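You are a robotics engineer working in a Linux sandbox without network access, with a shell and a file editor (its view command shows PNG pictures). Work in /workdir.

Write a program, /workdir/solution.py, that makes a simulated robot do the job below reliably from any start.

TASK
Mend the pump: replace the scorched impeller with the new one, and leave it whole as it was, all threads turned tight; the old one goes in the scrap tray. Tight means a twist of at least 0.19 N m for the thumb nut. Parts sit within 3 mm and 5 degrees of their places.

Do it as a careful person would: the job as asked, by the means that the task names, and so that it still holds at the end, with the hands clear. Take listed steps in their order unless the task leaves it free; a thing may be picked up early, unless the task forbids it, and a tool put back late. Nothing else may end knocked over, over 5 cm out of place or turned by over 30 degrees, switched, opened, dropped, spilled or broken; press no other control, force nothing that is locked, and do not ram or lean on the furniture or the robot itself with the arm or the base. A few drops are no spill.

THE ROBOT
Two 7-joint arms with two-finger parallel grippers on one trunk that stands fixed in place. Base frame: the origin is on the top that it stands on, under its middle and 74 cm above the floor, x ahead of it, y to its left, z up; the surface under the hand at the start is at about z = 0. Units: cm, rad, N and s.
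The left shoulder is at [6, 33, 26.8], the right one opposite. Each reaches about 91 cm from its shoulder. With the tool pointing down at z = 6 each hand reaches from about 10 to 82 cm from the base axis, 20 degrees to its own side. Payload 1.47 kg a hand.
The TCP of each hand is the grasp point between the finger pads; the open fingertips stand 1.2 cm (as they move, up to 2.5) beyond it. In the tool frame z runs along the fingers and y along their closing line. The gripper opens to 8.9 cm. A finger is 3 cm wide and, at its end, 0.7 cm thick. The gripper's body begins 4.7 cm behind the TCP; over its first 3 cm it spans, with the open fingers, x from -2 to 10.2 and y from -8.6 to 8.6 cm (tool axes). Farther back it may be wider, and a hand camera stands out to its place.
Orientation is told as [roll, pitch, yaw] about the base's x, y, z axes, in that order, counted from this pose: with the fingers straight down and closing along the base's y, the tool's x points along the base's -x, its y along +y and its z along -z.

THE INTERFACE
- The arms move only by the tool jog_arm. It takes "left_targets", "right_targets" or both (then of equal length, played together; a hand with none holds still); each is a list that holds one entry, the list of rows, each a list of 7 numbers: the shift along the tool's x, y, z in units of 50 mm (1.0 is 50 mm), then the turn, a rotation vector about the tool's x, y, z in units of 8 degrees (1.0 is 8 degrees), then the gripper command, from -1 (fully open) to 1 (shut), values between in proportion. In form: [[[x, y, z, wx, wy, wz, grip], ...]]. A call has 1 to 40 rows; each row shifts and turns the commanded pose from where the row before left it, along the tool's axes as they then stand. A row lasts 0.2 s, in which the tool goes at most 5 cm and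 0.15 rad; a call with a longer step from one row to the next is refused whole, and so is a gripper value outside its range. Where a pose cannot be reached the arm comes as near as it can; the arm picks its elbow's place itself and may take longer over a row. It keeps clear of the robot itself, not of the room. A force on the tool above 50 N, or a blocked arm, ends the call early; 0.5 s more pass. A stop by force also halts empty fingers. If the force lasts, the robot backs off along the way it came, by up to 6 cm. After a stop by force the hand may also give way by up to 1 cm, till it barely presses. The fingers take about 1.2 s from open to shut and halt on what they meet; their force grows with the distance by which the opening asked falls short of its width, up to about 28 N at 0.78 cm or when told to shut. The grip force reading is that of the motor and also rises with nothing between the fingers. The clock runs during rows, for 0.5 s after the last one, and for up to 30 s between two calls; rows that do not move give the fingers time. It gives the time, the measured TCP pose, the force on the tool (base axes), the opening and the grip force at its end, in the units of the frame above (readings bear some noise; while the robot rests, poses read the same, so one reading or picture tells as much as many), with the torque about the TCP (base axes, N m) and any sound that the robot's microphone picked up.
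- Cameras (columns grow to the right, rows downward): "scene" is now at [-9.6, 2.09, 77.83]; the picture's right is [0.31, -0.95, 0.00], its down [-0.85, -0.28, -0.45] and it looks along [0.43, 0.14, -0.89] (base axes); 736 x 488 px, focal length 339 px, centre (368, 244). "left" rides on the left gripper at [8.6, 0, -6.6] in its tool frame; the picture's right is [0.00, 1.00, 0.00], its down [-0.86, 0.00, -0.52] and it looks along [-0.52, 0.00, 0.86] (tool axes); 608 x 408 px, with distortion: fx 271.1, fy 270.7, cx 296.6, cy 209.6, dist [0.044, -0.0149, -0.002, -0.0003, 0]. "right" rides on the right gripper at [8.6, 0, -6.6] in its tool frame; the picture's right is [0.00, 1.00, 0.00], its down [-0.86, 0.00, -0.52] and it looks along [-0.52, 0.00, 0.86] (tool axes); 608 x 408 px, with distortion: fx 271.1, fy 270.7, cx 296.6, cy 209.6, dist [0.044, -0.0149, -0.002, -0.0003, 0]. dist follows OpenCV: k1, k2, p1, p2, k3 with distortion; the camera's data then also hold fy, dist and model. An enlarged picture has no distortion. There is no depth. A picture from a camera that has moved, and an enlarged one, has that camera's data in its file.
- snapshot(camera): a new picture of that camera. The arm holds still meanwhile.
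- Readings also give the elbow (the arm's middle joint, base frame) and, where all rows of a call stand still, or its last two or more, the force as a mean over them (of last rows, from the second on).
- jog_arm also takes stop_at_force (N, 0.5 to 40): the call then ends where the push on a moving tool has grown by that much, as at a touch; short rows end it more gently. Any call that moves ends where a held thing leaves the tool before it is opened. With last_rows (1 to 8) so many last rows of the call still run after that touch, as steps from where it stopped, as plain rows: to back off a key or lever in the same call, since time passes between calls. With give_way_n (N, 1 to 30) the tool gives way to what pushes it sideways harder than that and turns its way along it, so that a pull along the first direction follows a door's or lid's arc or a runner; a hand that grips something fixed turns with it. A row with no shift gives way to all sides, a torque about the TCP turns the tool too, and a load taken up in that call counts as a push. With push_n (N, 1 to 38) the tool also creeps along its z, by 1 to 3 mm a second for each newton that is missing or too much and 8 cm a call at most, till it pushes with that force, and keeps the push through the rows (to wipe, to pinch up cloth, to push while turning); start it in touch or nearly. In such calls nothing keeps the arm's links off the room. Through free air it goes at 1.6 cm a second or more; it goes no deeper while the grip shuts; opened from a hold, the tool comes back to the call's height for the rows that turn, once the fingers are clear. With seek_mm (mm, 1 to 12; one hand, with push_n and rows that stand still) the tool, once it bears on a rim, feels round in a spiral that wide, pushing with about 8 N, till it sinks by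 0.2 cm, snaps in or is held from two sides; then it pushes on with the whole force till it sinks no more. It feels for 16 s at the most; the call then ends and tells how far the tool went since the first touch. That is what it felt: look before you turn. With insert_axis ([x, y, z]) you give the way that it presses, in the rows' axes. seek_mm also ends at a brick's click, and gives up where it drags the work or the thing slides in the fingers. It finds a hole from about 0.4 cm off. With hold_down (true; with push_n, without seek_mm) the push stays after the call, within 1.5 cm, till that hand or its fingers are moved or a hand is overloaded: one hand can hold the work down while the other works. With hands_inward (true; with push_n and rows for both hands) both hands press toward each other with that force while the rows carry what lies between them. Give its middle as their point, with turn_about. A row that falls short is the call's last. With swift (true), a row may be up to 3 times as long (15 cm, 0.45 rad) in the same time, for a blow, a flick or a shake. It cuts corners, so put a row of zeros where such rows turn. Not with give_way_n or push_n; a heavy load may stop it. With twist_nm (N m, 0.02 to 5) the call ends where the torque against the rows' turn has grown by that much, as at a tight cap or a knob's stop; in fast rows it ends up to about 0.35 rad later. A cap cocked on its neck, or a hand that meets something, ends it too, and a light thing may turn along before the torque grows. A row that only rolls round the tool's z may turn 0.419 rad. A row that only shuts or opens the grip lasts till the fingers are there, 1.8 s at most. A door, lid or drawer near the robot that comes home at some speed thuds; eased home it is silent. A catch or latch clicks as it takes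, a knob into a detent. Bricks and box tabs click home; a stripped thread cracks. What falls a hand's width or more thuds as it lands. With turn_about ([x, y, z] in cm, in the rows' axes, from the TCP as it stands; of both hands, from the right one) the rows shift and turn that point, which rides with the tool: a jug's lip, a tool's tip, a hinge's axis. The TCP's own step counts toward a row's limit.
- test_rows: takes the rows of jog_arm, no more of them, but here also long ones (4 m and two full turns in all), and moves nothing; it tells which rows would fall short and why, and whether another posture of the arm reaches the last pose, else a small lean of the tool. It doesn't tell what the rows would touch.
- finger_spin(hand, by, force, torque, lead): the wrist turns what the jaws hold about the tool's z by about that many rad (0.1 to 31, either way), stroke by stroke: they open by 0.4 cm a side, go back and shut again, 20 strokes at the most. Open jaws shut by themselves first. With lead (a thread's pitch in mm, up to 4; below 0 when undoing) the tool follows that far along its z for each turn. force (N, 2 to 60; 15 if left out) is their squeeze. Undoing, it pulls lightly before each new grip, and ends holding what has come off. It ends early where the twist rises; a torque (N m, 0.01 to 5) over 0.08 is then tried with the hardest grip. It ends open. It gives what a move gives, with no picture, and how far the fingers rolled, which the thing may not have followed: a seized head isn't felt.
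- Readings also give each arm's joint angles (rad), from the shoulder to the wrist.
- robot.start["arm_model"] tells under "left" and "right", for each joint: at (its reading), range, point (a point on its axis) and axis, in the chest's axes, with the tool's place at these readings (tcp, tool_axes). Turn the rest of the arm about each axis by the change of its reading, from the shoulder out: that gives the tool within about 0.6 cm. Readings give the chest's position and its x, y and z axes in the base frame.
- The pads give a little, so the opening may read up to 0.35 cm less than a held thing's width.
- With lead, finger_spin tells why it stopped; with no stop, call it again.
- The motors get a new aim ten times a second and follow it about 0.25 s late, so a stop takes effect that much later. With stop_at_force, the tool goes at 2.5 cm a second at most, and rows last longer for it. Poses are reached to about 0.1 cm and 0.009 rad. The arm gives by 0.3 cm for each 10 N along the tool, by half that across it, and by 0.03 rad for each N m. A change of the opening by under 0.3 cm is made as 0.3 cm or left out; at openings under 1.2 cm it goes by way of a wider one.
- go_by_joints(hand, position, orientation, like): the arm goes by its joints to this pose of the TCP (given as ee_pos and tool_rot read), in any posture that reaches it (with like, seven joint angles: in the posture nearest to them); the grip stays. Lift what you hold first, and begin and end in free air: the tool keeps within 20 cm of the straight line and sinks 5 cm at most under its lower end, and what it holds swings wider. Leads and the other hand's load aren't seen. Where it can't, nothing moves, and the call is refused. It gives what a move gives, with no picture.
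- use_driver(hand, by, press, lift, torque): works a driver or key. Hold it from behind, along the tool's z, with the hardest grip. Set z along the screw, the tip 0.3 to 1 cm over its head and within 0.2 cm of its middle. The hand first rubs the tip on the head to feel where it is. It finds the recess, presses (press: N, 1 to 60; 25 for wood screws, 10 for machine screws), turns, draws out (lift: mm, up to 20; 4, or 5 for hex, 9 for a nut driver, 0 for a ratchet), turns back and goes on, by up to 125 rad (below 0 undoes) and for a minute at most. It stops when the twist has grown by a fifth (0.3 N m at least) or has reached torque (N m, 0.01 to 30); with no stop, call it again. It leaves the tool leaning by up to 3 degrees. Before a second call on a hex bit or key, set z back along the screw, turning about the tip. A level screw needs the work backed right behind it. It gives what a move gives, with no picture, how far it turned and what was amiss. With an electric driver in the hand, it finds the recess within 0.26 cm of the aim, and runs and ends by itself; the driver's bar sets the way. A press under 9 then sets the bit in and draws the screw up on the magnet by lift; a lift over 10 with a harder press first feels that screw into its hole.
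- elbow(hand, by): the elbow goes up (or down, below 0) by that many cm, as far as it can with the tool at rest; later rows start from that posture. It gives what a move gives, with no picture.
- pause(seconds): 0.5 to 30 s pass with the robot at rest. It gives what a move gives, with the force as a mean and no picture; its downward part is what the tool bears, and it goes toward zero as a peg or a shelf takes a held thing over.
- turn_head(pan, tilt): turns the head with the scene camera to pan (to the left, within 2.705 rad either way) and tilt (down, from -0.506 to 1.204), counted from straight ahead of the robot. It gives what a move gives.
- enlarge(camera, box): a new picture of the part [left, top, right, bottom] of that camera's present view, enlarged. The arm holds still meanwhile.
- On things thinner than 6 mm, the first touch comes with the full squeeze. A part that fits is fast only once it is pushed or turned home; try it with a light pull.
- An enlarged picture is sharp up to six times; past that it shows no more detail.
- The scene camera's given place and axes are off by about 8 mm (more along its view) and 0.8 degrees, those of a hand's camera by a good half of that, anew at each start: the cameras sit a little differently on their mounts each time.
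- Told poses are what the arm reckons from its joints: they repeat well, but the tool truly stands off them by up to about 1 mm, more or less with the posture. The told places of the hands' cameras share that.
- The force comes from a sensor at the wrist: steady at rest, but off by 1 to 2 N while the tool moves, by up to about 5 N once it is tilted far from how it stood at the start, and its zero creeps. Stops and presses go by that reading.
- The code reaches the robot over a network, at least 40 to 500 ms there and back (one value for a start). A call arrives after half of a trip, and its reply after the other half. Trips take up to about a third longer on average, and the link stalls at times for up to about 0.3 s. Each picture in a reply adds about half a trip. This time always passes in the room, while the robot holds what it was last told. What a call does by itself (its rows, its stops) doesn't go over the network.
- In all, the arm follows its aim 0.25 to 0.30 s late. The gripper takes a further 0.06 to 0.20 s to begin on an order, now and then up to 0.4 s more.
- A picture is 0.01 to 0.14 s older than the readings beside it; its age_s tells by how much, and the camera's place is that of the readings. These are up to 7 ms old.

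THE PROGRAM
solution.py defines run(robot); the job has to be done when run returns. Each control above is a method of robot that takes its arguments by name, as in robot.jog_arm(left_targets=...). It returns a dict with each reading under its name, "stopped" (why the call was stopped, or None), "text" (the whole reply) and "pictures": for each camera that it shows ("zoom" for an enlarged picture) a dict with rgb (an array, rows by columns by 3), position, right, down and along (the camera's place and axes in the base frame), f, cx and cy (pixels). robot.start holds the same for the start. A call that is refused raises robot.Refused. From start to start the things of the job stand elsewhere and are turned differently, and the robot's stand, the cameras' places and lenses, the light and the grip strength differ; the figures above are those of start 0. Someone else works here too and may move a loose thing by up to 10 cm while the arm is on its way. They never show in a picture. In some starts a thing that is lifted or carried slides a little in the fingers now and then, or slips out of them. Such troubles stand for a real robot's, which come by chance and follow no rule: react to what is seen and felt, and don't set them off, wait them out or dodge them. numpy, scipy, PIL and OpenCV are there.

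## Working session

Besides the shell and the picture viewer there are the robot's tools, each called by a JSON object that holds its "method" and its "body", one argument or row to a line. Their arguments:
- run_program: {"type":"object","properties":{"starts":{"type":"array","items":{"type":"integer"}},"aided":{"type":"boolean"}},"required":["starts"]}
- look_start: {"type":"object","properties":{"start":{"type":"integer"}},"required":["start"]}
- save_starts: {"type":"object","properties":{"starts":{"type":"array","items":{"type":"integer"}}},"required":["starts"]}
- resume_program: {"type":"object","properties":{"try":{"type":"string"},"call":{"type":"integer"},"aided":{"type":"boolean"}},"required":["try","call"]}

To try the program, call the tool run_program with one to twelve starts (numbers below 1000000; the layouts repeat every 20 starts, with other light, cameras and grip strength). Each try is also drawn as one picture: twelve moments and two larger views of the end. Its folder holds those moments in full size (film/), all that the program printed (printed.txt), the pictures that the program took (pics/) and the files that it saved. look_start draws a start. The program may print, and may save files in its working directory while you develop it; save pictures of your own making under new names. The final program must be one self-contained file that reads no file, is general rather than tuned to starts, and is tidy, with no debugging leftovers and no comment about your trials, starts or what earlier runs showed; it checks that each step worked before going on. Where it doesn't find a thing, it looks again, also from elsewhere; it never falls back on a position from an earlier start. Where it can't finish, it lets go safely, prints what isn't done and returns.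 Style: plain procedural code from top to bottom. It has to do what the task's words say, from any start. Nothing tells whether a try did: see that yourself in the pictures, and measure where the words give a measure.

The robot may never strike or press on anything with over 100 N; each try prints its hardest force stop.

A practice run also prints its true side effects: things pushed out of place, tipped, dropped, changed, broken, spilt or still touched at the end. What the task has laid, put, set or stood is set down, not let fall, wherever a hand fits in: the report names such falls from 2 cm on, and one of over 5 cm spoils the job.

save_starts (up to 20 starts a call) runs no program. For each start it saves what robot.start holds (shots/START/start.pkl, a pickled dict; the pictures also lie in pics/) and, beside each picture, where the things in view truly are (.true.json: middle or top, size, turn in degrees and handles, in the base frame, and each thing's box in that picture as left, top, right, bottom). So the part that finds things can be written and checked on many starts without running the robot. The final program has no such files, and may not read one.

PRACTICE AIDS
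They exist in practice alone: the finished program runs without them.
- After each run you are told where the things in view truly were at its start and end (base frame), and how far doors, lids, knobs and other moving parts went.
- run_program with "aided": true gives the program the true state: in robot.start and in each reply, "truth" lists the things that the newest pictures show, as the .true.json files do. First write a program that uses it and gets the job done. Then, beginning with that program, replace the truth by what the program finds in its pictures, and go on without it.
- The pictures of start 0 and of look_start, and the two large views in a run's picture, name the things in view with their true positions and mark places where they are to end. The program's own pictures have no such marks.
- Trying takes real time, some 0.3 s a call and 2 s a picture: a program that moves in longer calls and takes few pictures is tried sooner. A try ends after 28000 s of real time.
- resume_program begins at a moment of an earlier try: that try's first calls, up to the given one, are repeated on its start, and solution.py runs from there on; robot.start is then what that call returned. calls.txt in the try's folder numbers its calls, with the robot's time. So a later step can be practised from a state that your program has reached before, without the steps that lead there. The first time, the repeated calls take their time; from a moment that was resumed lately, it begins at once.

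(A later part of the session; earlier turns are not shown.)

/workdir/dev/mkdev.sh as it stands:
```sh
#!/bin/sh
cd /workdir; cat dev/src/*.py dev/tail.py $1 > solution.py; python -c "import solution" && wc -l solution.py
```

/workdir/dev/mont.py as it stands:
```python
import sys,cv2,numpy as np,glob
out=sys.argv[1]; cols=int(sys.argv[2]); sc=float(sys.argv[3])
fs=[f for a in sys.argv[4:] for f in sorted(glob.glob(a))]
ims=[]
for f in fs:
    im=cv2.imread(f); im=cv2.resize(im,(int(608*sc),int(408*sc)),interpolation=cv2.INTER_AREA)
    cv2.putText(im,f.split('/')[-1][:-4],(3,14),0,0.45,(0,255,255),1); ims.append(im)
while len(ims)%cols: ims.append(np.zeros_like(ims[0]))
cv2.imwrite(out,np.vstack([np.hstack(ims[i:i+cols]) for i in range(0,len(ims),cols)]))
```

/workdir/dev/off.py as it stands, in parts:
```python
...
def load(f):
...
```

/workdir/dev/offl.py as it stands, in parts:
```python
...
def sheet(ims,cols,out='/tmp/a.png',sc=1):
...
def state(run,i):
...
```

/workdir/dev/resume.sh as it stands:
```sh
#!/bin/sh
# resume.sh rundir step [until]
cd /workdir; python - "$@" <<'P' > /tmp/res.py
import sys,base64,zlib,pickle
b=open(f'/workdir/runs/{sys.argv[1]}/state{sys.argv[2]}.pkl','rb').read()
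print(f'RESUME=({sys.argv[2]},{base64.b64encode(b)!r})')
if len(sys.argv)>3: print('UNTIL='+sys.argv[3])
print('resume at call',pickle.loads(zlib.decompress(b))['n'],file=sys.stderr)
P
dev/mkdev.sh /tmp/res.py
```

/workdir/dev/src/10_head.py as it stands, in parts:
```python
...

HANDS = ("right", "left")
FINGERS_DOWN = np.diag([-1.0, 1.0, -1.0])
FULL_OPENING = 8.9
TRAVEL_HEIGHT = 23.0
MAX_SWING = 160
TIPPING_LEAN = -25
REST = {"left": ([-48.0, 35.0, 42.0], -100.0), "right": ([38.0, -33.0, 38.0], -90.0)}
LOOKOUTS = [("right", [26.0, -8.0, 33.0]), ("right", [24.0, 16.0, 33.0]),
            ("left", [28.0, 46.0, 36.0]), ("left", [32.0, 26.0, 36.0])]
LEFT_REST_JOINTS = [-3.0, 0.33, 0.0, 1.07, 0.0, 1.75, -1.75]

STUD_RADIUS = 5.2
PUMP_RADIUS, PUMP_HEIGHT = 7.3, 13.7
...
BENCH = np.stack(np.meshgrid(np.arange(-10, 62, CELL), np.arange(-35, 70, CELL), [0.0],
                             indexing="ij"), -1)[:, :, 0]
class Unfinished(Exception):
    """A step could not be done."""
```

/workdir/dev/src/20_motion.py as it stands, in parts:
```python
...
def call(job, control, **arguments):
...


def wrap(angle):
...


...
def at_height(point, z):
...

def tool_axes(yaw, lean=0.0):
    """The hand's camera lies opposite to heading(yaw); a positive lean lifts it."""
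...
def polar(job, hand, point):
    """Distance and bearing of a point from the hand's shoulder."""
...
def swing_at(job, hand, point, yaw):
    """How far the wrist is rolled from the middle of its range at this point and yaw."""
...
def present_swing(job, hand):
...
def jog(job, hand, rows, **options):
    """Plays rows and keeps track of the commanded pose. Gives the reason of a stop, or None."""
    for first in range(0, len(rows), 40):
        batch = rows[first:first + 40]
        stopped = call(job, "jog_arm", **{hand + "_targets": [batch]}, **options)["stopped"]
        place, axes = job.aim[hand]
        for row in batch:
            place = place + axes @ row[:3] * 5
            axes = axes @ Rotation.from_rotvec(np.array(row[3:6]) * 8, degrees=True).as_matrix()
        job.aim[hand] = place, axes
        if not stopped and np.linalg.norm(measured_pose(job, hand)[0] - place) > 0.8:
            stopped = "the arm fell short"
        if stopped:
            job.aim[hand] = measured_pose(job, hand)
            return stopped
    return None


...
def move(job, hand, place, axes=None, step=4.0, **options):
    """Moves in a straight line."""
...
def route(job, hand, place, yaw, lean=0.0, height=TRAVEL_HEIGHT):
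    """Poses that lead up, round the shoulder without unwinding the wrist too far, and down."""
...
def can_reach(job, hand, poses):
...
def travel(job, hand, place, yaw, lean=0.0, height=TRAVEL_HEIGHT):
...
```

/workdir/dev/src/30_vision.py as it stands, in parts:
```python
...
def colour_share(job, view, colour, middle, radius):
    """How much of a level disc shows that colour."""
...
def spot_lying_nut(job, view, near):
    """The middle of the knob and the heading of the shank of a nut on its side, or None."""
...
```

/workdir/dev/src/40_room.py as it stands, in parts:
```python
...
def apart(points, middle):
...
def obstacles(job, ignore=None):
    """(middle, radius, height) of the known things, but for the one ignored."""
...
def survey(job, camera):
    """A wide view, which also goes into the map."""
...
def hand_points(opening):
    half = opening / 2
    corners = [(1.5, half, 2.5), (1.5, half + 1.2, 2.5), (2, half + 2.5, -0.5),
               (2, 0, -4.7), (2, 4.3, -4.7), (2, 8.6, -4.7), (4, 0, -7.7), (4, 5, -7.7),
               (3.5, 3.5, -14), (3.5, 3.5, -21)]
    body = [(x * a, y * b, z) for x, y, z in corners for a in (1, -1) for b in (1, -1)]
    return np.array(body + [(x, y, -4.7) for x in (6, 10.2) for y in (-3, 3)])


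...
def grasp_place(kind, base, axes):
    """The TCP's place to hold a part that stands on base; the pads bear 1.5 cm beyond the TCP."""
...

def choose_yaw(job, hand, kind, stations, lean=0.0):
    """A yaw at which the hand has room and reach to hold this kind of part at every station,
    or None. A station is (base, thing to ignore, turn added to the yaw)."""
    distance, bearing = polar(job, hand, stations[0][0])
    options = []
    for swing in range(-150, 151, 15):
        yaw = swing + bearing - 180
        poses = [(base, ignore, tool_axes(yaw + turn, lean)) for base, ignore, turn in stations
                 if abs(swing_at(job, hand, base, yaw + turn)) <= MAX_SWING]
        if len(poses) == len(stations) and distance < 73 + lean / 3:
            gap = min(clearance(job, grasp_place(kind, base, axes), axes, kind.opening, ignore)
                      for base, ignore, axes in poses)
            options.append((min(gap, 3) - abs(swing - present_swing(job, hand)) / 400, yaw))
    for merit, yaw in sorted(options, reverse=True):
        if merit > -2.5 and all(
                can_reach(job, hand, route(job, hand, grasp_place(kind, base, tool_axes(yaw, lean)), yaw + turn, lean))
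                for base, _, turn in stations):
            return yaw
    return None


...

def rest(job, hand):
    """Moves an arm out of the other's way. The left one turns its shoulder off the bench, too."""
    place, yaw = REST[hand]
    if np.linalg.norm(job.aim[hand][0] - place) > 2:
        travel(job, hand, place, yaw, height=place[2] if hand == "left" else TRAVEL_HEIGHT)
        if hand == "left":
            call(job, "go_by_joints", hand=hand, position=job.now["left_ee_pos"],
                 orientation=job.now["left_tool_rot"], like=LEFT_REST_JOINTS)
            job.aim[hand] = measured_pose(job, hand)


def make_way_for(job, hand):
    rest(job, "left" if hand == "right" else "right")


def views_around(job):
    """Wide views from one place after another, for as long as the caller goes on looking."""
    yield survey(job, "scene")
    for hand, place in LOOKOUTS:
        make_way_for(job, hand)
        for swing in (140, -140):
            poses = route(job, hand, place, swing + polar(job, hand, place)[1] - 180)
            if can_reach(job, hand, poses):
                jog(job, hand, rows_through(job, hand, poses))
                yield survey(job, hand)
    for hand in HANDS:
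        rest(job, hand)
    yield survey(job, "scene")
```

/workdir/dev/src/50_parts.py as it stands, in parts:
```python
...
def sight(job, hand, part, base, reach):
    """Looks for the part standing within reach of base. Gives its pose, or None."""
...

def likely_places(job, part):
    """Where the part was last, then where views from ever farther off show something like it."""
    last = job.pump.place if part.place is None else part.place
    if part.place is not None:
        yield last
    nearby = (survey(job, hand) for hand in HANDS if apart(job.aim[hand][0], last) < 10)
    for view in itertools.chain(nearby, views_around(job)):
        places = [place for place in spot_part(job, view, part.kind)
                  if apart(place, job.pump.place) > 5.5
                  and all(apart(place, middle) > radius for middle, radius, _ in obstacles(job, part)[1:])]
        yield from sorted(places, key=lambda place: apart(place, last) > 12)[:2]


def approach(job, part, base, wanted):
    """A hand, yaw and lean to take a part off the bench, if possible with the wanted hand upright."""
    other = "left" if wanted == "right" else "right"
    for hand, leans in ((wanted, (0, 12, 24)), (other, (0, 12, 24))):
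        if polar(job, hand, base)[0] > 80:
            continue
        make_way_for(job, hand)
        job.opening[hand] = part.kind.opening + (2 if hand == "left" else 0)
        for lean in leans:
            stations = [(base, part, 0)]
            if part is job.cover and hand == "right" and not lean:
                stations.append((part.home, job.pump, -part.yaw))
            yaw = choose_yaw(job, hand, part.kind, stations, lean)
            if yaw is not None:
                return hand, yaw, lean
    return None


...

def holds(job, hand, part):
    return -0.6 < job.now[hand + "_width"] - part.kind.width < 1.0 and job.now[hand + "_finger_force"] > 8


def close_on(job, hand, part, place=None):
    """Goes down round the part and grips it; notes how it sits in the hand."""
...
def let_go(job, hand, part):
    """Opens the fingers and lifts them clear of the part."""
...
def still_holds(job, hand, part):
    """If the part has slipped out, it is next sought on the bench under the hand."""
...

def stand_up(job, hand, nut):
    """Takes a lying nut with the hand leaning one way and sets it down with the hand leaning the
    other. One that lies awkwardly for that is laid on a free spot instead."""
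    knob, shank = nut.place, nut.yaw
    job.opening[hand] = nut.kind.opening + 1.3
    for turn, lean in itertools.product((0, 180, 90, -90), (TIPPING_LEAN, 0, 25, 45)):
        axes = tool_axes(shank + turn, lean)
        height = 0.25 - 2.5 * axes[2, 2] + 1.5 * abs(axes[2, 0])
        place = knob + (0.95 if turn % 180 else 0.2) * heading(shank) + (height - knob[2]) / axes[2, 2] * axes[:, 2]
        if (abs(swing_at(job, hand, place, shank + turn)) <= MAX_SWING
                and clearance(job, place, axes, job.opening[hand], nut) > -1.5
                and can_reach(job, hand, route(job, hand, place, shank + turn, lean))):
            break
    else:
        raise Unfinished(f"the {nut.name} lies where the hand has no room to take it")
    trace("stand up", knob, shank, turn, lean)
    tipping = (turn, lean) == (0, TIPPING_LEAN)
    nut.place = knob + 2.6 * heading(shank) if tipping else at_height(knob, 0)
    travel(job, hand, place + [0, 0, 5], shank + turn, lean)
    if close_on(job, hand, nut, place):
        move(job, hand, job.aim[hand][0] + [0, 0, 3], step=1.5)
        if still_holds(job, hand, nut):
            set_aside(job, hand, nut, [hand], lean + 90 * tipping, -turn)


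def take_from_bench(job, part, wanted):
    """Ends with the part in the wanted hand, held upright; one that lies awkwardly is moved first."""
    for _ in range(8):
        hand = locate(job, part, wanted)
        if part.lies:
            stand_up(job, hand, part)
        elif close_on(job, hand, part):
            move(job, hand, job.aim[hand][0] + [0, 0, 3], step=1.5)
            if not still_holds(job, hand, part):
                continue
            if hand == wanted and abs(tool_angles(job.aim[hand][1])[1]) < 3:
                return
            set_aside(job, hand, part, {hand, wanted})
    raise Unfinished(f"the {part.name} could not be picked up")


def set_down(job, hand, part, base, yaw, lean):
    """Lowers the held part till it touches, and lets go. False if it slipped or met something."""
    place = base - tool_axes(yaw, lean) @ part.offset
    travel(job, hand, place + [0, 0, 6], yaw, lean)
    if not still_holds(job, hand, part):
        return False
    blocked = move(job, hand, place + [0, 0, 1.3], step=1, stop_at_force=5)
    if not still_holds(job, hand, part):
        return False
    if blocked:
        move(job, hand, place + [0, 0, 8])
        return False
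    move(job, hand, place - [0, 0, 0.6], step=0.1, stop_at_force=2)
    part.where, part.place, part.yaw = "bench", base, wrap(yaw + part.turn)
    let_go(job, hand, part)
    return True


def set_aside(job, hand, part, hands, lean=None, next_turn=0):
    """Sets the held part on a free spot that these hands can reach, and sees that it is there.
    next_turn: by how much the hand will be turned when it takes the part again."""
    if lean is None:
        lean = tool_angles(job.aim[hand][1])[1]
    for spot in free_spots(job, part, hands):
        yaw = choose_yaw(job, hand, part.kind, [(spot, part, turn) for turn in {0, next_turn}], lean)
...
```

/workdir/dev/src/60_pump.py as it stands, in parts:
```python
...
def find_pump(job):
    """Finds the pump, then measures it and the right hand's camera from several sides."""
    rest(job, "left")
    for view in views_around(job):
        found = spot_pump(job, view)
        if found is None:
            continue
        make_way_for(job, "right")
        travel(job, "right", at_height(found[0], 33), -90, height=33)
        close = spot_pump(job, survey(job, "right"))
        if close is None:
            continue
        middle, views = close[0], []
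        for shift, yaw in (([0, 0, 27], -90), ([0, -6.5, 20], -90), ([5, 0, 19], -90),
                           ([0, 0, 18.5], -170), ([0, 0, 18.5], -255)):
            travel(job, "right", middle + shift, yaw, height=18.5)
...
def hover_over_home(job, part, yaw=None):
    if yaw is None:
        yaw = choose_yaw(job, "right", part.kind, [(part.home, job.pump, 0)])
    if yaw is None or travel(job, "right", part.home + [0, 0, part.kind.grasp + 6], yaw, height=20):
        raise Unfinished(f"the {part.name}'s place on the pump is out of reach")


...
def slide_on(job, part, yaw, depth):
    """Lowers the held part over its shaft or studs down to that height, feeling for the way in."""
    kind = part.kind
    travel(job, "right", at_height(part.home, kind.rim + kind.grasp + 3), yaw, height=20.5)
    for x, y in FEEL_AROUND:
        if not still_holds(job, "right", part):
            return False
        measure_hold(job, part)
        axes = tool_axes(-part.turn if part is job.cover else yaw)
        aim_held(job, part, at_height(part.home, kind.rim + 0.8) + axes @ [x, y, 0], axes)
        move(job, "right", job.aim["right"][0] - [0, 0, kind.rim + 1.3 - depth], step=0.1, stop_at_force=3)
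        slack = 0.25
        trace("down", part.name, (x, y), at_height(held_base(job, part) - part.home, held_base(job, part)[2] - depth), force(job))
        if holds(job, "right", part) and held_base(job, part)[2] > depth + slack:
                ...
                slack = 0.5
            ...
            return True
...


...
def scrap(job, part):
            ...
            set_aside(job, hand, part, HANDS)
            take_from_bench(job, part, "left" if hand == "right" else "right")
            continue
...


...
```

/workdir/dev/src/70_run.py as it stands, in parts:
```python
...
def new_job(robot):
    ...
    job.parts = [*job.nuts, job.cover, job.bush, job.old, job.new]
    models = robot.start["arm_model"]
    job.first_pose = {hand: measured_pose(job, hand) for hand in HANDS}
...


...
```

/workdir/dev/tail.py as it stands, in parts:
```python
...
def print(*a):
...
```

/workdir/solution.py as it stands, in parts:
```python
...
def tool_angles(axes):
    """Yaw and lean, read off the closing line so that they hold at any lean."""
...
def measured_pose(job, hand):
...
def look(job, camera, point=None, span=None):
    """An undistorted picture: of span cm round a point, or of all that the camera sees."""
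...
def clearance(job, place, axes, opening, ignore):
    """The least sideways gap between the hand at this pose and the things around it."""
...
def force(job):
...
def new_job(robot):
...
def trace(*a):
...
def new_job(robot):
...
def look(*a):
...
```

```bash
cd /workdir; cat runs/028_start124/log.txt
```

```text
[442 815s] ===== 12 run the third thumb nut down tests 0
[445 817s] sight third thumb nut [  9.15  18.12  -0.   -31.24] 0.81 1.0
[447 819s] sight third thumb nut [  9.12  18.07  -0.   -31.24] 0.62 1.0
[454 828s] sight third thumb nut [  9.57  17.73  -0.   -31.24] 0.0 0.0
[515 844s] TEXT right hand out of reach, approached as far as the arm can: row 21 (row 21: the arm is stretched; short by 3.8 cm and 0.035 rad)
[516 844s] sight third thumb nut [ 28.97  39.57  -0.   -31.24] 0.06 0.0
[572 873s] TEXT right hand out of reach, approached as far as the arm can: row 27 (row 27: the arm would meet the other arm; short by 1.1 cm and 0.105 rad)
[573 873s] sight third thumb nut [  5.82  24.02  -0.   -31.24] 0.29 0.56
[574 873s] lying 616 2.46 0.38
[576 873s] stand up [ 5.38 22.84  1.25] 131.11 180 45
[584 887s] STOP stopped in row 17 (right hand): the force on the tool passed its limit at 53 N (the readings are from after the stop); the commanded pose is now the measured one
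[585 888s] STOP stopped in row 1 (right hand): the force on the tool passed its limit at 61 N (the readings are from after the stop); the commanded pose is now the measured one
[596 908s] sight third thumb nut [  9.54   9.24   0.   130.72] 0.33 0.83
[597 908s] lying 652 2.55 0.38
[600 910s] sight third thumb nut [  9.69   9.68   1.25 127.89] 0.38 0.76
[601 910s] lying 650 2.46 0.37
[602 910s] stand up [9.26 8.   1.25] 127.93 0 -25
[616 944s] sight third thumb nut [  8.42  17.77   0.   -77.61] 0.79 1.0
[617 946s] TEXT right hand out of reach, approached as far as the arm can: row 4 (row 4: the arm would meet the robot's body; short by 0.9 cm and 0.0 rad)
[618 946s] sight third thumb nut [  8.41  17.8    0.   -77.61] 0.81 1.0
[644 951s] sight third thumb nut [  8.44  17.78   0.   -77.61] 0.75 1.0
[646 953s] sight third thumb nut [  8.47  17.73   0.   -77.61] 0.73 1.0
[657 970s] sight third thumb nut [  8.25  12.     0.   -77.72] 0.67 1.0
[660 972s] sight third thumb nut [  8.14  11.96   0.   -77.72] 0.85 1.0
[662 974s] sight third thumb nut [  8.21  11.97   0.   -77.72] 0.65 1.0
[666 982s] TEXT right hand out of reach, approached as far as the arm can: row 10 (row 10: joint 6 at its end (1 is at the shoulder); short by 2.1 cm and 0.07 rad)
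[667 982s] hold third thumb nut [ 0.02 -0.12  0.07] -0.0 0.79
[668 984s] TEXT right hand out of reach, approached as far as the arm can: row 3 (row 3: joint 6 at its end (1 is at the shoulder); short by 0.6 cm and 0.017 rad)
[669 984s] TEXT right hand out of reach, approached as far as the arm can: row 1 (row 1: joint 6 at its end (1 is at the shoulder); short by 3.5 cm and 0.0 rad)
[670 989s] down third thumb nut (0, 0) [-6.59 -2.86  3.44] [-0.1  0.3 -0.5]
[671 1008s] seek 0.25 [-6.75 -2.37  1.31] [-1.9  0.   5.1]
[673 1009s] hold third thumb nut [ 0.06 -0.12 -0.11] 0.0 0.69
[674 1010s] TEXT right hand out of reach, approached as far as the arm can: row 4 (row 4: joint 6 at its end (1 is at the shoulder); short by 0.3 cm and 0.017 rad)
[675 1011s] TEXT right hand out of reach, approached as far as the arm can: row 1 (row 1: joint 6 at its end (1 is at the shoulder); short by 2.6 cm and 0.0 rad)
[676 1013s] down third thumb nut (0.25, 0) [-5.21 -2.19  1.69] [-0.6 -1.1 -0.4]
[677 1021s] TEXT right hand out of reach, approached as far as the arm can: row 10 (row 10: joint 6 at its end (1 is at the shoulder); short by 0.0 cm and 0.0 rad)
[677 1021s] seek 0.25 [-5.92 -2.92  1.41] [0.2 3.3 5. ]
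[679 1022s] hold third thumb nut [ 0.09 -0.13  0.07] -0.0 0.71
[680 1024s] TEXT right hand out of reach, approached as far as the arm can: row 4 (row 4: joint 6 at its end (1 is at the shoulder); short by 0.4 cm and 0.017 rad)
[681 1025s] TEXT right hand out of reach, approached as far as the arm can: row 1 (row 1: joint 6 at its end (1 is at the shoulder); short by 2.3 cm and 0.0 rad)
[682 1027s] down third thumb nut (-0.25, 0) [-4.13 -2.26  1.37] [-0.2  0.4  0.6]
[683 1044s] TEXT right hand out of reach, approached as far as the arm can: row 10 (row 10: joint 6 at its end (1 is at the shoulder); short by 0.0 cm and 0.0 rad)
[683 1044s] seek 0.25 [-4.23 -2.03  1.38] [-0.7 -0.1  3.4]
[685 1045s] hold third thumb nut [ 0.05 -0.12  0.03] -0.0 0.58
[686 1046s] TEXT right hand out of reach, approached as far as the arm can: row 1 (row 1: joint 6 at its end (1 is at the shoulder); short by 0.6 cm and 0.017 rad)
[687 1047s] TEXT right hand out of reach, approached as far as the arm can: row 1 (row 1: joint 6 at its end (1 is at the shoulder); short by 2.1 cm and 0.0 rad)
[688 1049s] down third thumb nut (0, 0.25) [-3.94 -1.94  1.37] [-0.4  0.2  0.8]
[689 1066s] TEXT right hand out of reach, approached as far as the arm can: row 8, 9, 10 (row 8: joint 6 at its end (1 is at the shoulder); short by 0.0 cm and 0.0 rad)
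[689 1066s] seek 0.25 [-4.14 -1.83  1.35] [-0.2 -3.7  5. ]
[691 1067s] hold third thumb nut [ 0.05 -0.13 -0.01] -0.0 0.67
[692 1068s] TEXT right hand out of reach, approached as far as the arm can: row 1 (row 1: joint 6 at its end (1 is at the shoulder); short by 0.6 cm and 0.017 rad)
[693 1069s] TEXT right hand out of reach, approached as far as the arm can: row 1 (row 1: joint 6 at its end (1 is at the shoulder); short by 2.2 cm and 0.0 rad)
[694 1070s] down third thumb nut (0, -0.25) [-4.08 -1.8   1.38] [ 0.1 -0.3 -0.3]
[695 1078s] TEXT right hand out of reach, approached as far as the arm can: row 10 (row 10: joint 6 at its end (1 is at the shoulder); short by 0.0 cm and 0.0 rad)
[695 1078s] seek 0.25 [-4.76 -2.05  1.36] [-3.  -4.7  5.7]
[861 1078s] PRINT Stopped: there is no room to set the third thumb nut down. Not done: run the third thumb nut down; tighten the first thumb nut; tighten the second thumb nut; tighten the third thumb nut; check the closed pump.
[1026 1078s] PRINT The hands could not be cleared: there is no room to set the third thumb nut down.
```

View /workdir/runs/028_start124/film.png

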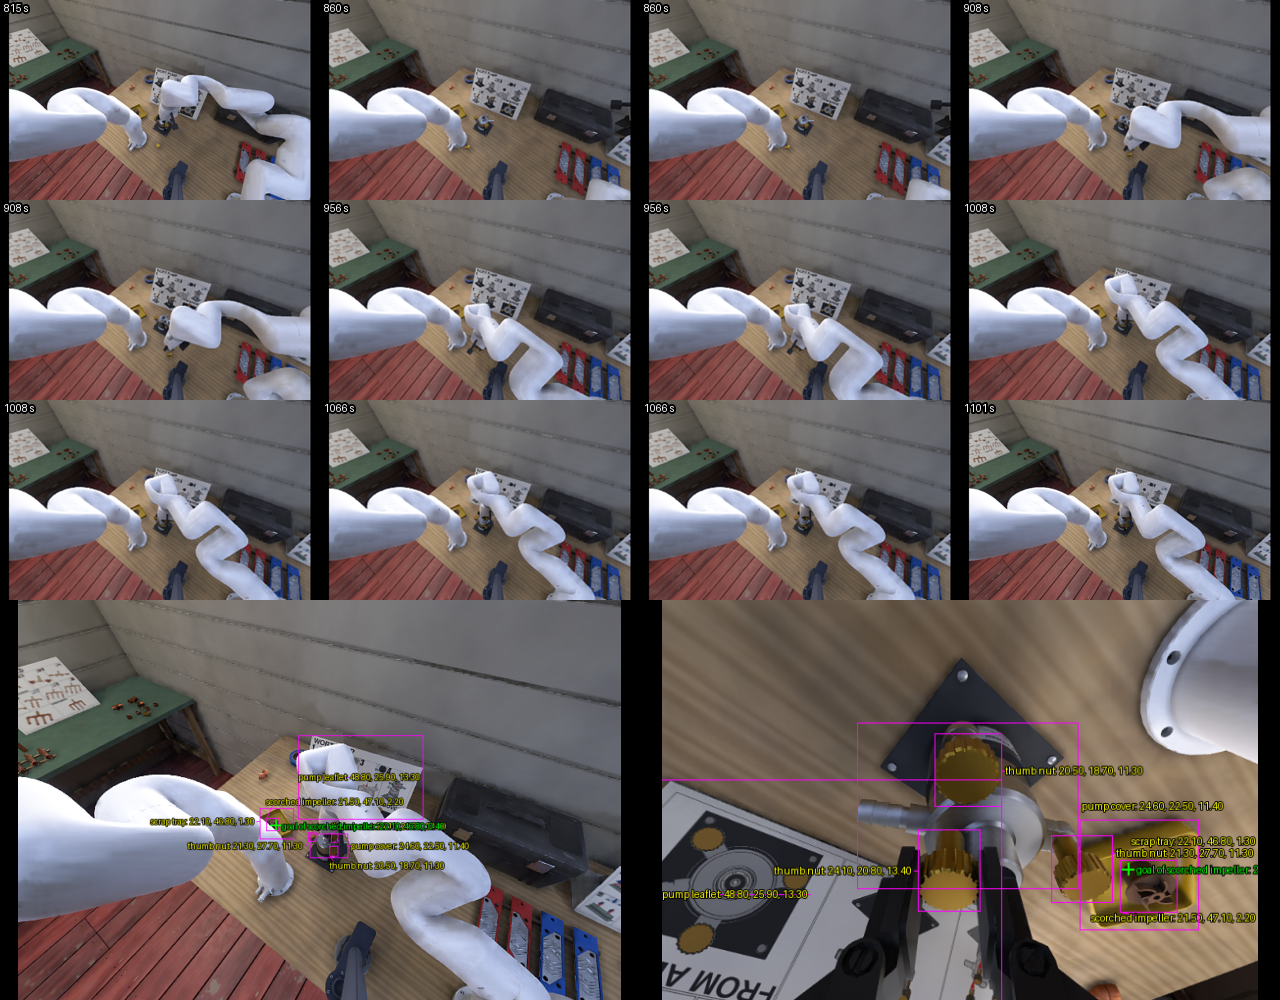

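```bash
cd /workdir; sed -n 574,600p runs/028_start124/calls.txt | tr '\n' ';'; ls runs/028_start124/pics/*.png | xargs -n1 basename | tr '\n' ' '; python dev/mont.py /tmp/a.png 4 0.6 $(ls runs/028_start124/pics/*.png | sed -n 5,20p)
```

```text
574 873.3 s enlarge;575 873.5 s test_rows;576 873.5 s test_rows;577 877.1 s jog_arm;578 879.7 s jog_arm;579 881.1 s jog_arm;580 882.1 s jog_arm;581 882.1 s enlarge;582 882.4 s test_rows;583 882.5 s test_rows;584 886.8 s jog_arm;585 888.2 s jog_arm;586 890.8 s jog_arm;587 890.9 s test_rows;588 890.9 s test_rows;589 895.5 s jog_arm;590 897.9 s jog_arm;591 901.6 s jog_arm;592 903.0 s jog_arm;593 904.2 s jog_arm;594 904.3 s test_rows;595 907.9 s jog_arm;596 908.0 s enlarge;597 908.1 s enlarge;598 908.3 s test_rows;599 909.5 s jog_arm;600 909.5 s enlarge;499_zoom.png 502_zoom.png 504_zoom.png 511_zoom.png 512_zoom.png 513_zoom.png 573_zoom.png 574_zoom.png 575_zoom.png 611_zoom.png 616_zoom.png 631_zoom.png 632_zoom.png 639_zoom.png 655_zoom.png 656_zoom.png 659_zoom.png 660_zoom.png 666_zoom.png 675_zoom.png 677_zoom.png 703_zoom.png 705_zoom.png 710_zoom.png 717_zoom.png 720_zoom.png 722_zoom.png 727_zoom.png 734_zoom.png 740_zoom.png 746_zoom.png 753_zoom.png 759_zoom.png 924_zoom.png 
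```

View /tmp/a.png

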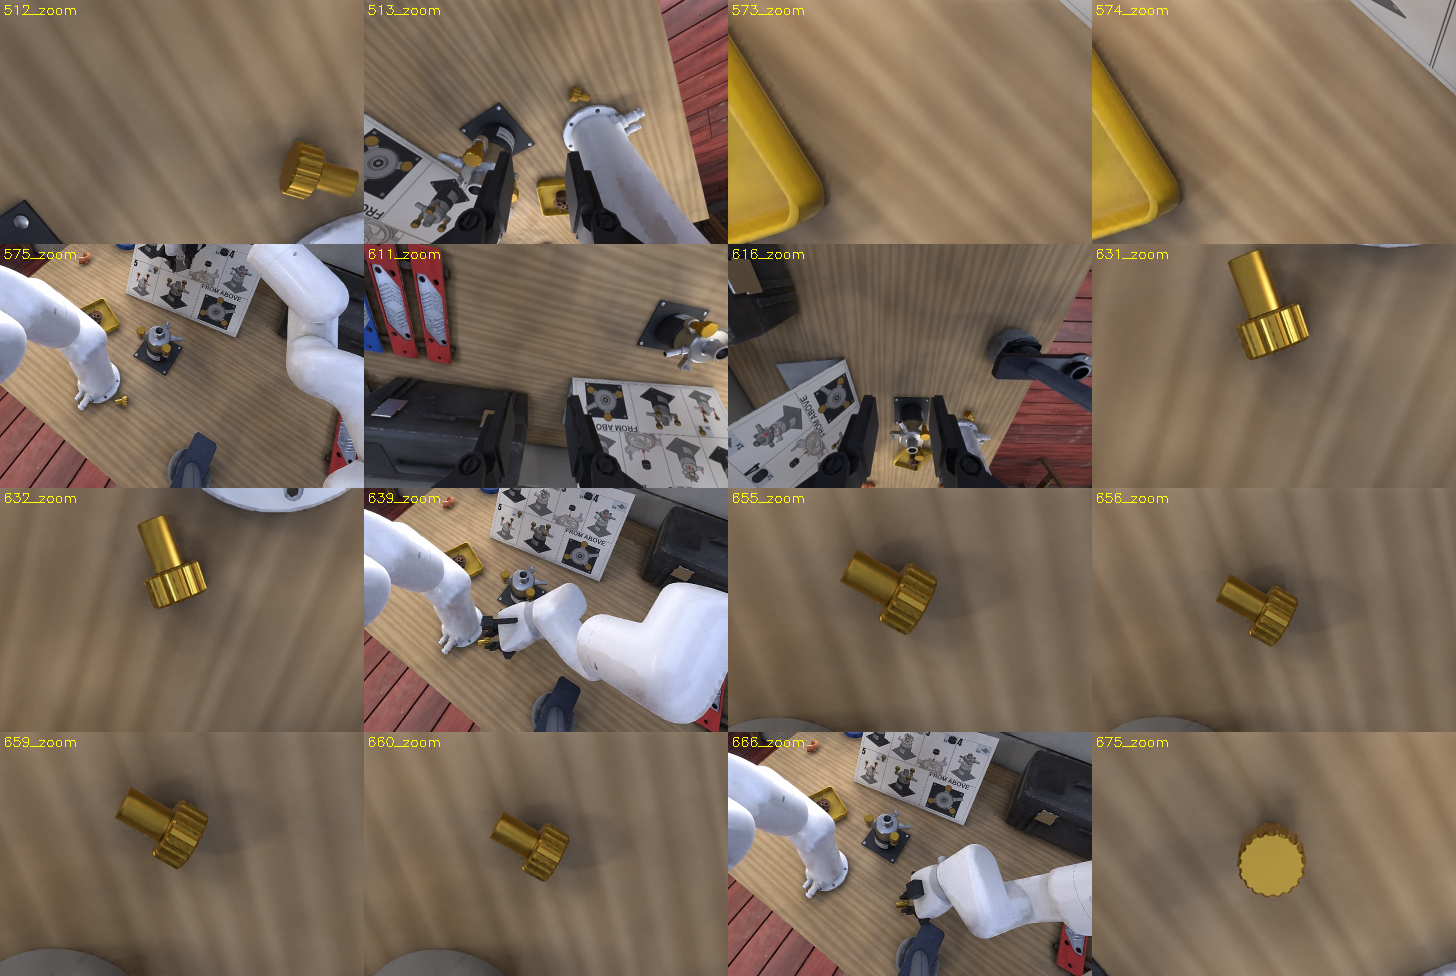

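```bash
cd /workdir; cat > /tmp/x.py <<'P'

def run(robot):
    job = new_job(robot)
    job.now.update(robot.start)
    p,a=measured_pose(job,'right')
    trace(p,tool_angles(a),force(job),job.now['right_torque'],job.now['right_joint angles'],job.now['right_elbow'],robot.start['text'][:300])
    trace(clearance(job,p,a,5,job.nuts[2]))
    look(job,'scene',p,50); look(job,'right')
P
dev/resume.sh 028_start124 12; cat /tmp/x.py >> solution.py
```

```text
1291 solution.pyresume at call 442
```

{"method": "resume_program", "body": {
  "try": "028_start124",
  "call": 585
}}

```text
start 124: the program ran to its end; ended at 888 s after 2 calls; force stops 2, the hardest at 61 N; side effects: wp nut1 is still touched; picture: runs/029_start124/film.png
truly, at the start (base frame, cm): new impeller middle [23.8, 3.8, 1.8], turned 110.0 degrees; pump cover middle [24.6, 22.5, 11.4], turned -90.0 degrees; thumb nut middle [28.7, 23.0, 11.3], turned -90.0 degrees; thumb nut middle [21.3, 27.7, 11.3], turned -90.0 degrees; thumb nut middle [20.5, 18.7, 11.3], turned -90.0 degrees; pump leaflet middle [48.8, 25.9, 13.3], turned -84.0 degrees; scrap tray middle [22.1, 46.8, 1.3], turned -115.0 degrees; copper elbow middle [41.5, 70.0, 1.4], turned 130.0 degrees; tool box lid middle [60.4, -26.0, 16.7], turned to -0.0 degrees (shut 0.0, open 105.0); masking tape middle [61.0, 62.0, 1.3], turned -65.0 degrees
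truly, at the end (base frame, cm): pump cover middle [24.6, 22.5, 11.4], turned -90.0 degrees; thumb nut middle [28.3, 7.9, 15.7], turned -44.0 degrees; thumb nut middle [21.3, 27.7, 11.3], turned -55.0 degrees; thumb nut middle [20.5, 18.7, 11.3], turned -18.0 degrees; scorched impeller middle [21.5, 47.1, 2.2], turned 66.0 degrees; scrap top [22.1, 46.8, 0.4], turned -115.0 degrees; pump leaflet middle [48.8, 25.9, 13.3], turned -84.0 degrees; chiller plate middle [30.5, -31.4, 1.5], turned 0.0 degrees; scrap tray middle [22.1, 46.8, 1.3], turned -115.0 degrees
truly, parts that move: tool box lid turns from 0 (shut) to 105 (open) degrees: -0 at the start, -0 to -0 on the way, -0 at the end
```

```bash
cd /workdir; cat runs/029_start124/log.txt; cat > /tmp/h.py <<'P'
exec(open('/workdir/dev/offl.py').read())
ims=[cv2.imread(f)[:,:,::-1] for f in sorted(glob.glob('/workdir/runs/029_start124/pics/*.png'))[-2:]]
for r,i in (('028_start124',12),('020_start122',1)):
    job=state(r,i)
    m=np.clip(job.room*15+60,0,255).astype(np.uint8)[::-1,::-1]
    m=cv2.applyColorMap(m,cv2.COLORMAP_JET)[:,:,::-1].copy(); m[job.room[::-1,::-1]<0]=0
    ims.append(m)
sheet(ims,2,sc=1.1)
P
python /tmp/h.py
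```

```text
[442 888s] [29.25  1.7  15.8 ] (-130.08601749699056, 36.458727100809064) [ 28.9 -36.2  -6.9] [2.65, 1.72, 2.23] [-2.279, 0.276, 3.101, 2.772, -1.114, 0.021, 1.04] [4.29, -35.38, 56.41] time: 888.2
left_ee_pos: [-47.94, 35.16, 42.17]
left_tool_rot: [0.002, 0.011, -1.747]
left_wrist_force: [-0.6, 2.0, -0.8]
left_torque: [-0.2, -0.06, -0.01]
left_width: 6.19
left_finger_force: 0.0
left_joint angles: [-3.012, 0.321, -0.129, 1.068, 0.051, 1.758, -1.731]
left_elbow: [-8.2, 34.1, 52.98]

[442 888s] 7.611867
```

View /tmp/a.png

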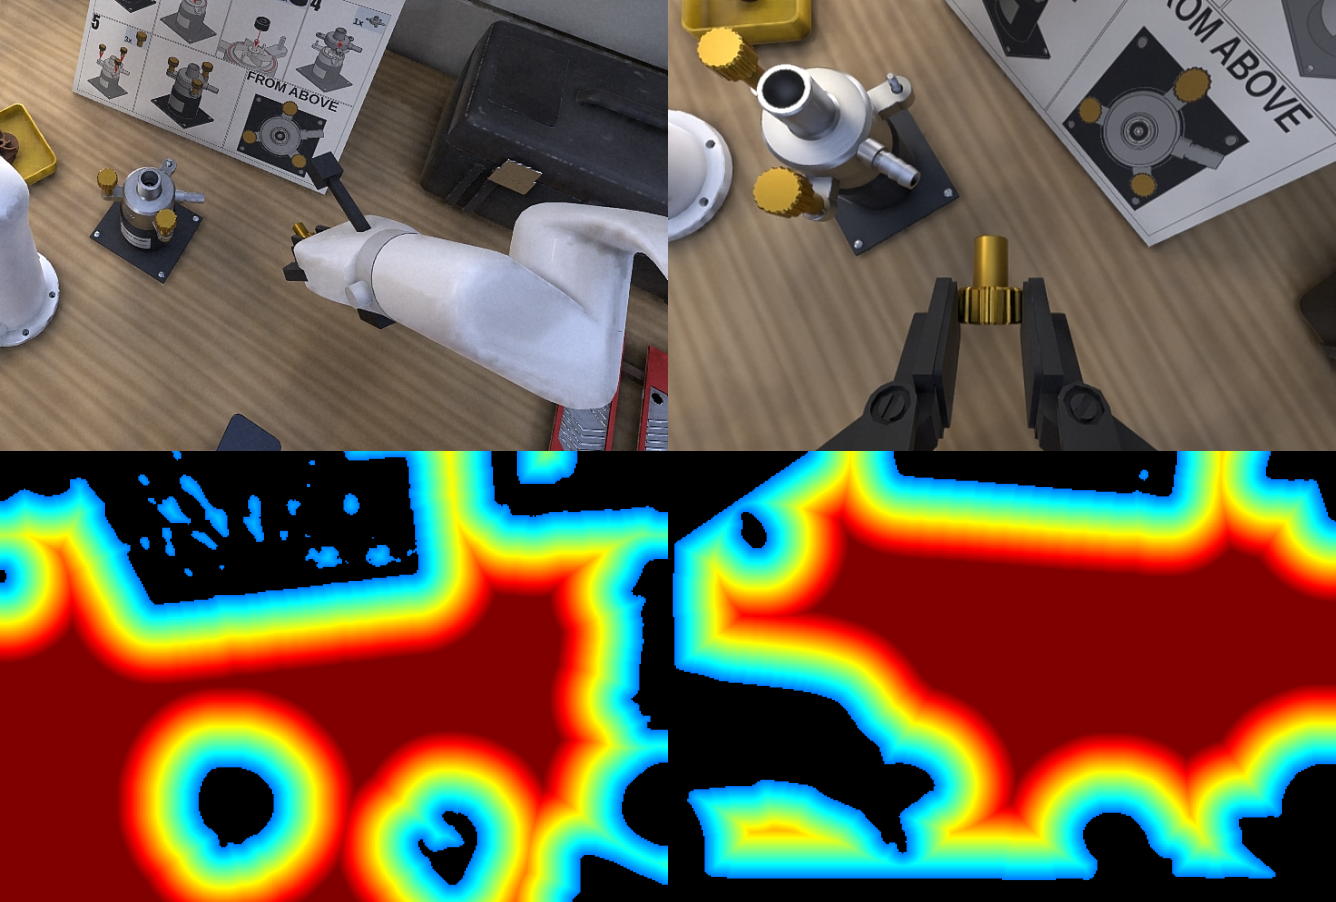

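```bash
cd /workdir; python - <<'P'
import pickle,numpy as np,glob
s=pickle.load(open(glob.glob('shots/2/start.pkl')[0],'rb')); m=s['arm_model']['right']
print([ (np.round(p,1).tolist()) for p in m['point']], m['tcp'], m['range'])
p='dev/src/10_head.py'; s=open(p).read()
s=s.replace('''REST = {"left": ([-48.0, 35.0, 42.0], -100.0), "right": ([38.0, -33.0, 38.0], -90.0)}
''','''REST = {"left": ([-48.0, 35.0, 42.0], -100.0, [-3.0, 0.33, 0.0, 1.07, 0.0, 1.75, -1.75]),
        "right": ([42.0, -33.0, 38.0], -90.0, [0.0, -0.35, 0.0, 2.0, 0.0, 1.45, -1.57])}
''')
s=s.replace("LEFT_REST_JOINTS = [-3.0, 0.33, 0.0, 1.07, 0.0, 1.75, -1.75]\n","")
s=s.replace('HANDS = ("right", "left")\n','HANDS = ("right", "left")\nOTHER = {"right": "left", "left": "right"}\n')
open(p,'w').write(s)

p='dev/src/20_motion.py'; s=open(p).read()
s=s.replace('stopped = "the arm fell short"','stopped = "fell short"')
s+='''
def rest(job, hand):
    """Moves an arm out of the other's way and into a plain posture; the left one faces away."""
    place, yaw, joints = REST[hand]
    if np.linalg.norm(job.aim[hand][0] - place) > 2:
        travel(job, hand, place, yaw, height=place[2] if hand == "left" else 30)
        call(job, "go_by_joints", hand=hand, position=place, orientation=[0, 0, math.radians(yaw)], like=joints)
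        job.aim[hand] = measured_pose(job, hand)


def get_to(job, hand, place, yaw, lean=0.0, height=TRAVEL_HEIGHT):
    """Whether the hand got to that pose. An arm that falls short sets out once more from its rest."""
    stopped = travel(job, hand, place, yaw, lean, height)
    if stopped == "fell short":
        rest(job, hand)
        stopped = travel(job, hand, place, yaw, lean, height)
    return not stopped

'''
open(p,'w').write(s)

p='dev/src/40_room.py'; s=open(p).read()
s=s.replace("(3.5, 3.5, -14), (3.5, 3.5, -21)]","(3.5, 3.5, -14), (3.5, 3.5, -21), (3.5, 3.5, -28)]")
a=s.index('def choose_yaw'); b=s.index('def views_around')
s=s[:a]+'''def choose_yaw(job, hand, kind, stations, lean=0.0, least_gap=-2.0):
    """A yaw at which the hand has room and reach to hold this kind of part at every station, or None.
    A station is (base, thing to ignore, turn added to the yaw). The things' outlines are generous,
    so a gap may be below zero. A strong lean goes sideways, where it can't straighten the wrist."""
    distance, bearing = polar(job, hand, stations[0][0])
    options = []
    for swing in range(-150, 151, 15) if lean < 30 else (-105, -90, -75, 75, 90, 105):
        yaw = swing + bearing - 180
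        poses = [(base, ignore, tool_axes(yaw + turn, lean)) for base, ignore, turn in stations
                 if abs(swing_at(job, hand, base, yaw + turn)) <= MAX_SWING]
        if len(poses) == len(stations) and distance < 73 + lean / 3:
            gap = min(clearance(job, grasp_place(kind, base, axes), axes, kind.opening, ignore)
                      for base, ignore, axes in poses)
            if gap > least_gap:
                options.append((min(gap, 3) - abs(swing - present_swing(job, hand)) / 400, yaw))
    for _, yaw in sorted(options, reverse=True):
        if all(can_reach(job, hand, route(job, hand, grasp_place(kind, base, tool_axes(yaw + turn, lean)), yaw + turn, lean))
               for base, _, turn in stations):
            return yaw
    return None


def free_spots(job, part, hands):
    """Places where the part may be set down and these hands can get at it, the roomiest first."""
    survey(job, "scene")
    gap = np.min([job.room] + [apart(BENCH, middle) - radius for middle, radius, _ in obstacles(job, part)], 0)
    gap -= part.kind.reach
    headroom = np.minimum(job.room, apart(BENCH, job.pump.place) - PUMP_RADIUS)
    merit = 2 * np.minimum(gap, 6) + np.minimum(headroom, 13) - apart(BENCH, job.pump.place) / 8
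    usable = (gap > 1) & (BENCH[..., 0] > 8) & (BENCH[..., 0] < 45)
    for hand in hands:
        usable &= np.abs(apart(BENCH, at_height(job.shoulder[hand], 0)) - 45) < 17
    spots = []
    while usable.any() and len(spots) < 12:
        spots.append(BENCH[usable][merit[usable].argmax()])
        usable &= apart(BENCH, spots[-1]) > 4
    return spots


'''+s[b:]
s=s.replace("make_way_for(job, hand)","rest(job, OTHER[hand])")
open(p,'w').write(s)

p='dev/src/50_parts.py'; s=open(p).read()
a=s.index('def approach'); b=s.index('def holds')
s=s[:a]+'''def hover(job, point, wanted):
    """Brings the wanted hand, or else the other one, high over a point. Gives that hand."""
    hand = wanted if 20 < polar(job, wanted, point)[0] < 72 else OTHER[wanted]
    rest(job, OTHER[hand])
    place, swing = at_height(point, TRAVEL_HEIGHT), present_swing(job, hand)
    for swing in (np.clip(swing, -150, 150), math.copysign(150, swing)):
        yaw = swing + polar(job, hand, point)[1] - 180
        if can_reach(job, hand, route(job, hand, place, yaw)):
            break
    travel(job, hand, place, yaw)
    if hand not in job.wood:
        survey(job, hand)
    return hand


def approach(job, part, wanted):
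    """Brings a hand close over a part on the bench, if possible the wanted one, upright. Gives that hand."""
    for hand, lean in itertools.product((wanted, OTHER[wanted]), (0, 12, 24)):
        if polar(job, hand, part.place)[0] > 80:
            continue
        rest(job, OTHER[hand])
        job.opening[hand] = part.kind.opening + (2 if hand == "left" else 0)
        stations = [(part.place, part, 0)]
        if part is job.cover and hand == "right" and not lean:
            stations.append((part.home, job.pump, -part.yaw))
        yaw = choose_yaw(job, hand, part.kind, stations, lean)
        if yaw is not None and get_to(
                job, hand, grasp_place(part.kind, part.place, tool_axes(yaw, lean)) + [0, 0, 6], yaw, lean):
            if hand not in job.wood:
                survey(job, hand)
            return hand
    raise Unfinished(f"no hand can get at the {part.name}")


def locate(job, part, wanted):
    """Finds a part on the bench from above and notes its place. Gives the hand that saw it."""
    for guess in likely_places(job, part):
        if min(polar(job, hand, guess)[0] for hand in HANDS) > 72:
            continue
        hand = hover(job, guess, wanted)
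        part.lies = False
        if find_near(job, hand, part, guess, 2.5):
            return hand
        if any(part is nut for nut in job.nuts):
            found = spot_lying_nut(job, look(job, hand, guess, 12), guess)
            if found is not None:
                part.place, part.yaw, part.lies = *found, True
                return hand
    raise Unfinished(f"the {part.name} was not found")


'''+s[b:]
s=s.replace('''def likely_places''','''def find_near(job, hand, part, base, reach):
    """Whether the part stands within reach of base; if so, its place is noted."""
    pose = sight(job, hand, part, base, reach)
    if pose is not None:
        part.place, part.yaw = pose[:3], pose[3]
    return pose is not None


def likely_places''')
s=s.replace('''    travel(job, hand, place + [0, 0, 5], shank + turn, lean)
    if close_on(job, hand, nut, place):
        move(job, hand, job.aim[hand][0] + [0, 0, 3], step=1.5)
        if still_holds(job, hand, nut):
            set_aside(job, hand, nut, [hand], lean + 90 * tipping, -turn)
''','''    if get_to(job, hand, place + [0, 0, 5], shank + turn, lean) and pick_up(job, hand, nut, place):
        set_aside(job, hand, nut, [hand], lean + 90 * tipping, -turn)
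''')
s=s.replace('''def stand_up''','''def pick_up(job, hand, part, place=None):
    if not close_on(job, hand, part, place):
        return False
    move(job, hand, job.aim[hand][0] + [0, 0, 3], step=1.5)
    return still_holds(job, hand, part)


def stand_up''')
a=s.index('def take_from_bench')
s=s[:a]+'''def take_from_bench(job, part, wanted):
    """Ends with the part in the wanted hand, held upright; one that lies awkwardly is moved first."""
    for _ in range(8):
        hand = locate(job, part, wanted)
        if part.lies:
            stand_up(job, hand, part)
            continue
        hand = approach(job, part, wanted)
        if find_near(job, hand, part, part.place, 1.5) and pick_up(job, hand, part):
            if hand == wanted and abs(tool_angles(job.aim[hand][1])[1]) < 3:
                return
            set_aside(job, hand, part, {hand, wanted})
    raise Unfinished(f"the {part.name} could not be picked up")


def set_down(job, hand, part, base, yaw, lean):
    """Lowers the held part till it touches, and lets go. False if it slipped or met something."""
    place = base - tool_axes(yaw, lean) @ part.offset
    blocked = not get_to(job, hand, place + [0, 0, 6], yaw, lean)
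    if not blocked and holds(job, hand, part):
        blocked = move(job, hand, place + [0, 0, 1.3], step=1, stop_at_force=5)
    if not still_holds(job, hand, part) or blocked:
        return False
    move(job, hand, place - [0, 0, 0.6], step=0.1, stop_at_force=2)
    part.where, part.place, part.yaw = "bench", base, wrap(yaw + part.turn)
    let_go(job, hand, part)
    return True


def is_bare(job, hand, part, spot, yaw):
    """Whether the bench, seen past the held part from high over the spot, is still bare there."""
    travel(job, hand, at_height(spot, TRAVEL_HEIGHT), yaw)
    share = colour_share(job, survey(job, hand), "wood", spot, part.kind.radius + 0.5)
    trace("bare", spot, share)
    return share > 0.75


def set_aside(job, hand, part, hands, lean=None, next_turn=0):
    """Sets the held part on a free spot that these hands can reach, and sees that it is there.
    next_turn: by how much the hand will be turned when it takes the part again."""
    if lean is None:
        lean = tool_angles(job.aim[hand][1])[1]
    for spot in free_spots(job, part, hands):
        yaw = choose_yaw(job, hand, part.kind, [(spot, part, turn) for turn in {0, next_turn}], lean, 0.5)
        if yaw is None or (abs(lean) < 3 and not is_bare(job, hand, part, spot, yaw)):
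            continue
        if set_down(job, hand, part, spot, yaw, lean) and not part.lies and find_near(job, hand, part, spot, 1.2):
            return
        if job.held is None:
            if lean > 30:
                rest(job, hand)
            locate(job, part, hand)
            return
    raise Unfinished(f"there is no room to set the {part.name} down")


'''
open(p,'w').write(s)

p='dev/src/60_pump.py'; s=open(p).read()
s=s.replace('make_way_for(job, "right")','rest(job, "left")').replace("make_way_for(job, hand)","rest(job, OTHER[hand])")
s=s.replace('''    if yaw is None or travel(job, "right", part.home + [0, 0, part.kind.grasp + 6], yaw, height=20):''','''    if yaw is None or not get_to(job, "right", part.home + [0, 0, part.kind.grasp + 6], yaw, height=20):''')
s=s.replace('''    travel(job, "right", at_height(part.home, kind.rim + kind.grasp + 3), yaw, height=20.5)
''','''    if not get_to(job, "right", at_height(part.home, kind.rim + kind.grasp + 3), yaw, height=20.5):
        return False
''')
s=s.replace('''take_from_bench(job, part, "left" if hand == "right" else "right")''','''take_from_bench(job, part, OTHER[hand])''')
open(p,'w').write(s)
P
grep -n make_way dev/src/*; dev/resume.sh 026_start124 12
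```

```text
[[6.0, -33.0, 0.0], [6.0, -33.0, 0.0], [6.6, -32.5, 29.3], [10.2, -28.8, 29.2], [33.9, -4.4, 38.2], [33.9, -4.4, 38.2], [39.2, 1.0, 28.5]] [39.17, 1.0, 13.48] [[-3.05433, 3.05433], [-2.02458, 2.05949], [-3.05433, 3.05433], [-0.05236, 3.15905], [-3.05433, 3.05433], [-1.65806, 3.10669], [-3.05433, 3.05433]]
1313 solution.pyresume at call 442
```

{"method": "resume_program", "body": {
  "try": "026_start124",
  "call": 442
}}

```text
start 124: the program ran to its end; ended at 840 s after 26 calls; force stops 0; side effects: none; picture: runs/030_start124/film.png
truly, at the start (base frame, cm): new impeller middle [23.8, 3.8, 1.8], turned 110.0 degrees; pump cover middle [24.6, 22.5, 11.4], turned -90.0 degrees; thumb nut middle [28.7, 23.0, 11.3], turned -90.0 degrees; thumb nut middle [21.3, 27.7, 11.3], turned -90.0 degrees; thumb nut middle [20.5, 18.7, 11.3], turned -90.0 degrees; pump leaflet middle [48.8, 25.9, 13.3], turned -84.0 degrees; scrap tray middle [22.1, 46.8, 1.3], turned -115.0 degrees; copper elbow middle [41.5, 70.0, 1.4], turned 130.0 degrees; tool box lid middle [60.4, -26.0, 16.7], turned to -0.0 degrees (shut 0.0, open 105.0); masking tape middle [61.0, 62.0, 1.3], turned -65.0 degrees
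truly, at the end (base frame, cm): pump cover middle [24.6, 22.5, 11.4], turned -90.0 degrees; thumb nut middle [4.6, 23.7, 1.2], turned 41.0 degrees; thumb nut middle [21.3, 27.7, 11.3], turned -55.0 degrees; thumb nut middle [20.5, 18.7, 11.3], turned -18.0 degrees; scorched impeller middle [21.5, 47.1, 2.2], turned 66.0 degrees; scrap top [22.1, 46.8, 0.4], turned -115.0 degrees; tool box lid middle [60.4, -26.0, 16.7], turned to -0.0 degrees (shut 0.0, open 105.0); chiller plate middle [30.5, -31.4, 1.5], turned 0.0 degrees; chiller plate middle [30.5, -39.6, 1.5], turned 0.0 degrees; tool box middle [60.5, -26.0, 6.2], turned -88.0 degrees; plate rest middle [30.5, -43.7, 0.6], turned -90.0 degrees
truly, parts that move: tool box lid turns from 0 (shut) to 105 (open) degrees: -0 at the start, -0 to -0 on the way, -0 at the end
Stopped: the third thumb nut lies where the hand has no room to take it. Not done: run the third thumb nut down; tighten the first thumb nut; tighten the second
```

```bash
cd /workdir; cat runs/030_start124/log.txt
```

```text
[442 815s] ===== 12 run the third thumb nut down tests 0
[445 817s] sight third thumb nut [  9.15  18.13  -0.   -31.24] 0.79 1.0
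[448 819s] sight third thumb nut [  9.08  18.07  -0.   -31.24] 0.62 1.0
[455 828s] sight third thumb nut [  6.93  17.96  -0.   -31.24] 0.0 0.0
[460 830s] TEXT right hand out of reach, approached as far as the arm can: row 3 (row 3: the arm would meet the other arm; short by 1.3 cm and 0.017 rad)
[461 830s] sight third thumb nut [  4.    21.99   0.   -31.24] 0.29 0.51
[462 830s] lying 621 2.32 0.36
[466 830s] PRINT Stopped: the third thumb nut lies where the hand has no room to take it. Not done: run the third thumb nut down; tighten the first thumb nut; tighten the second thumb nut; tighten the third thumb nut; check the closed pump.
```

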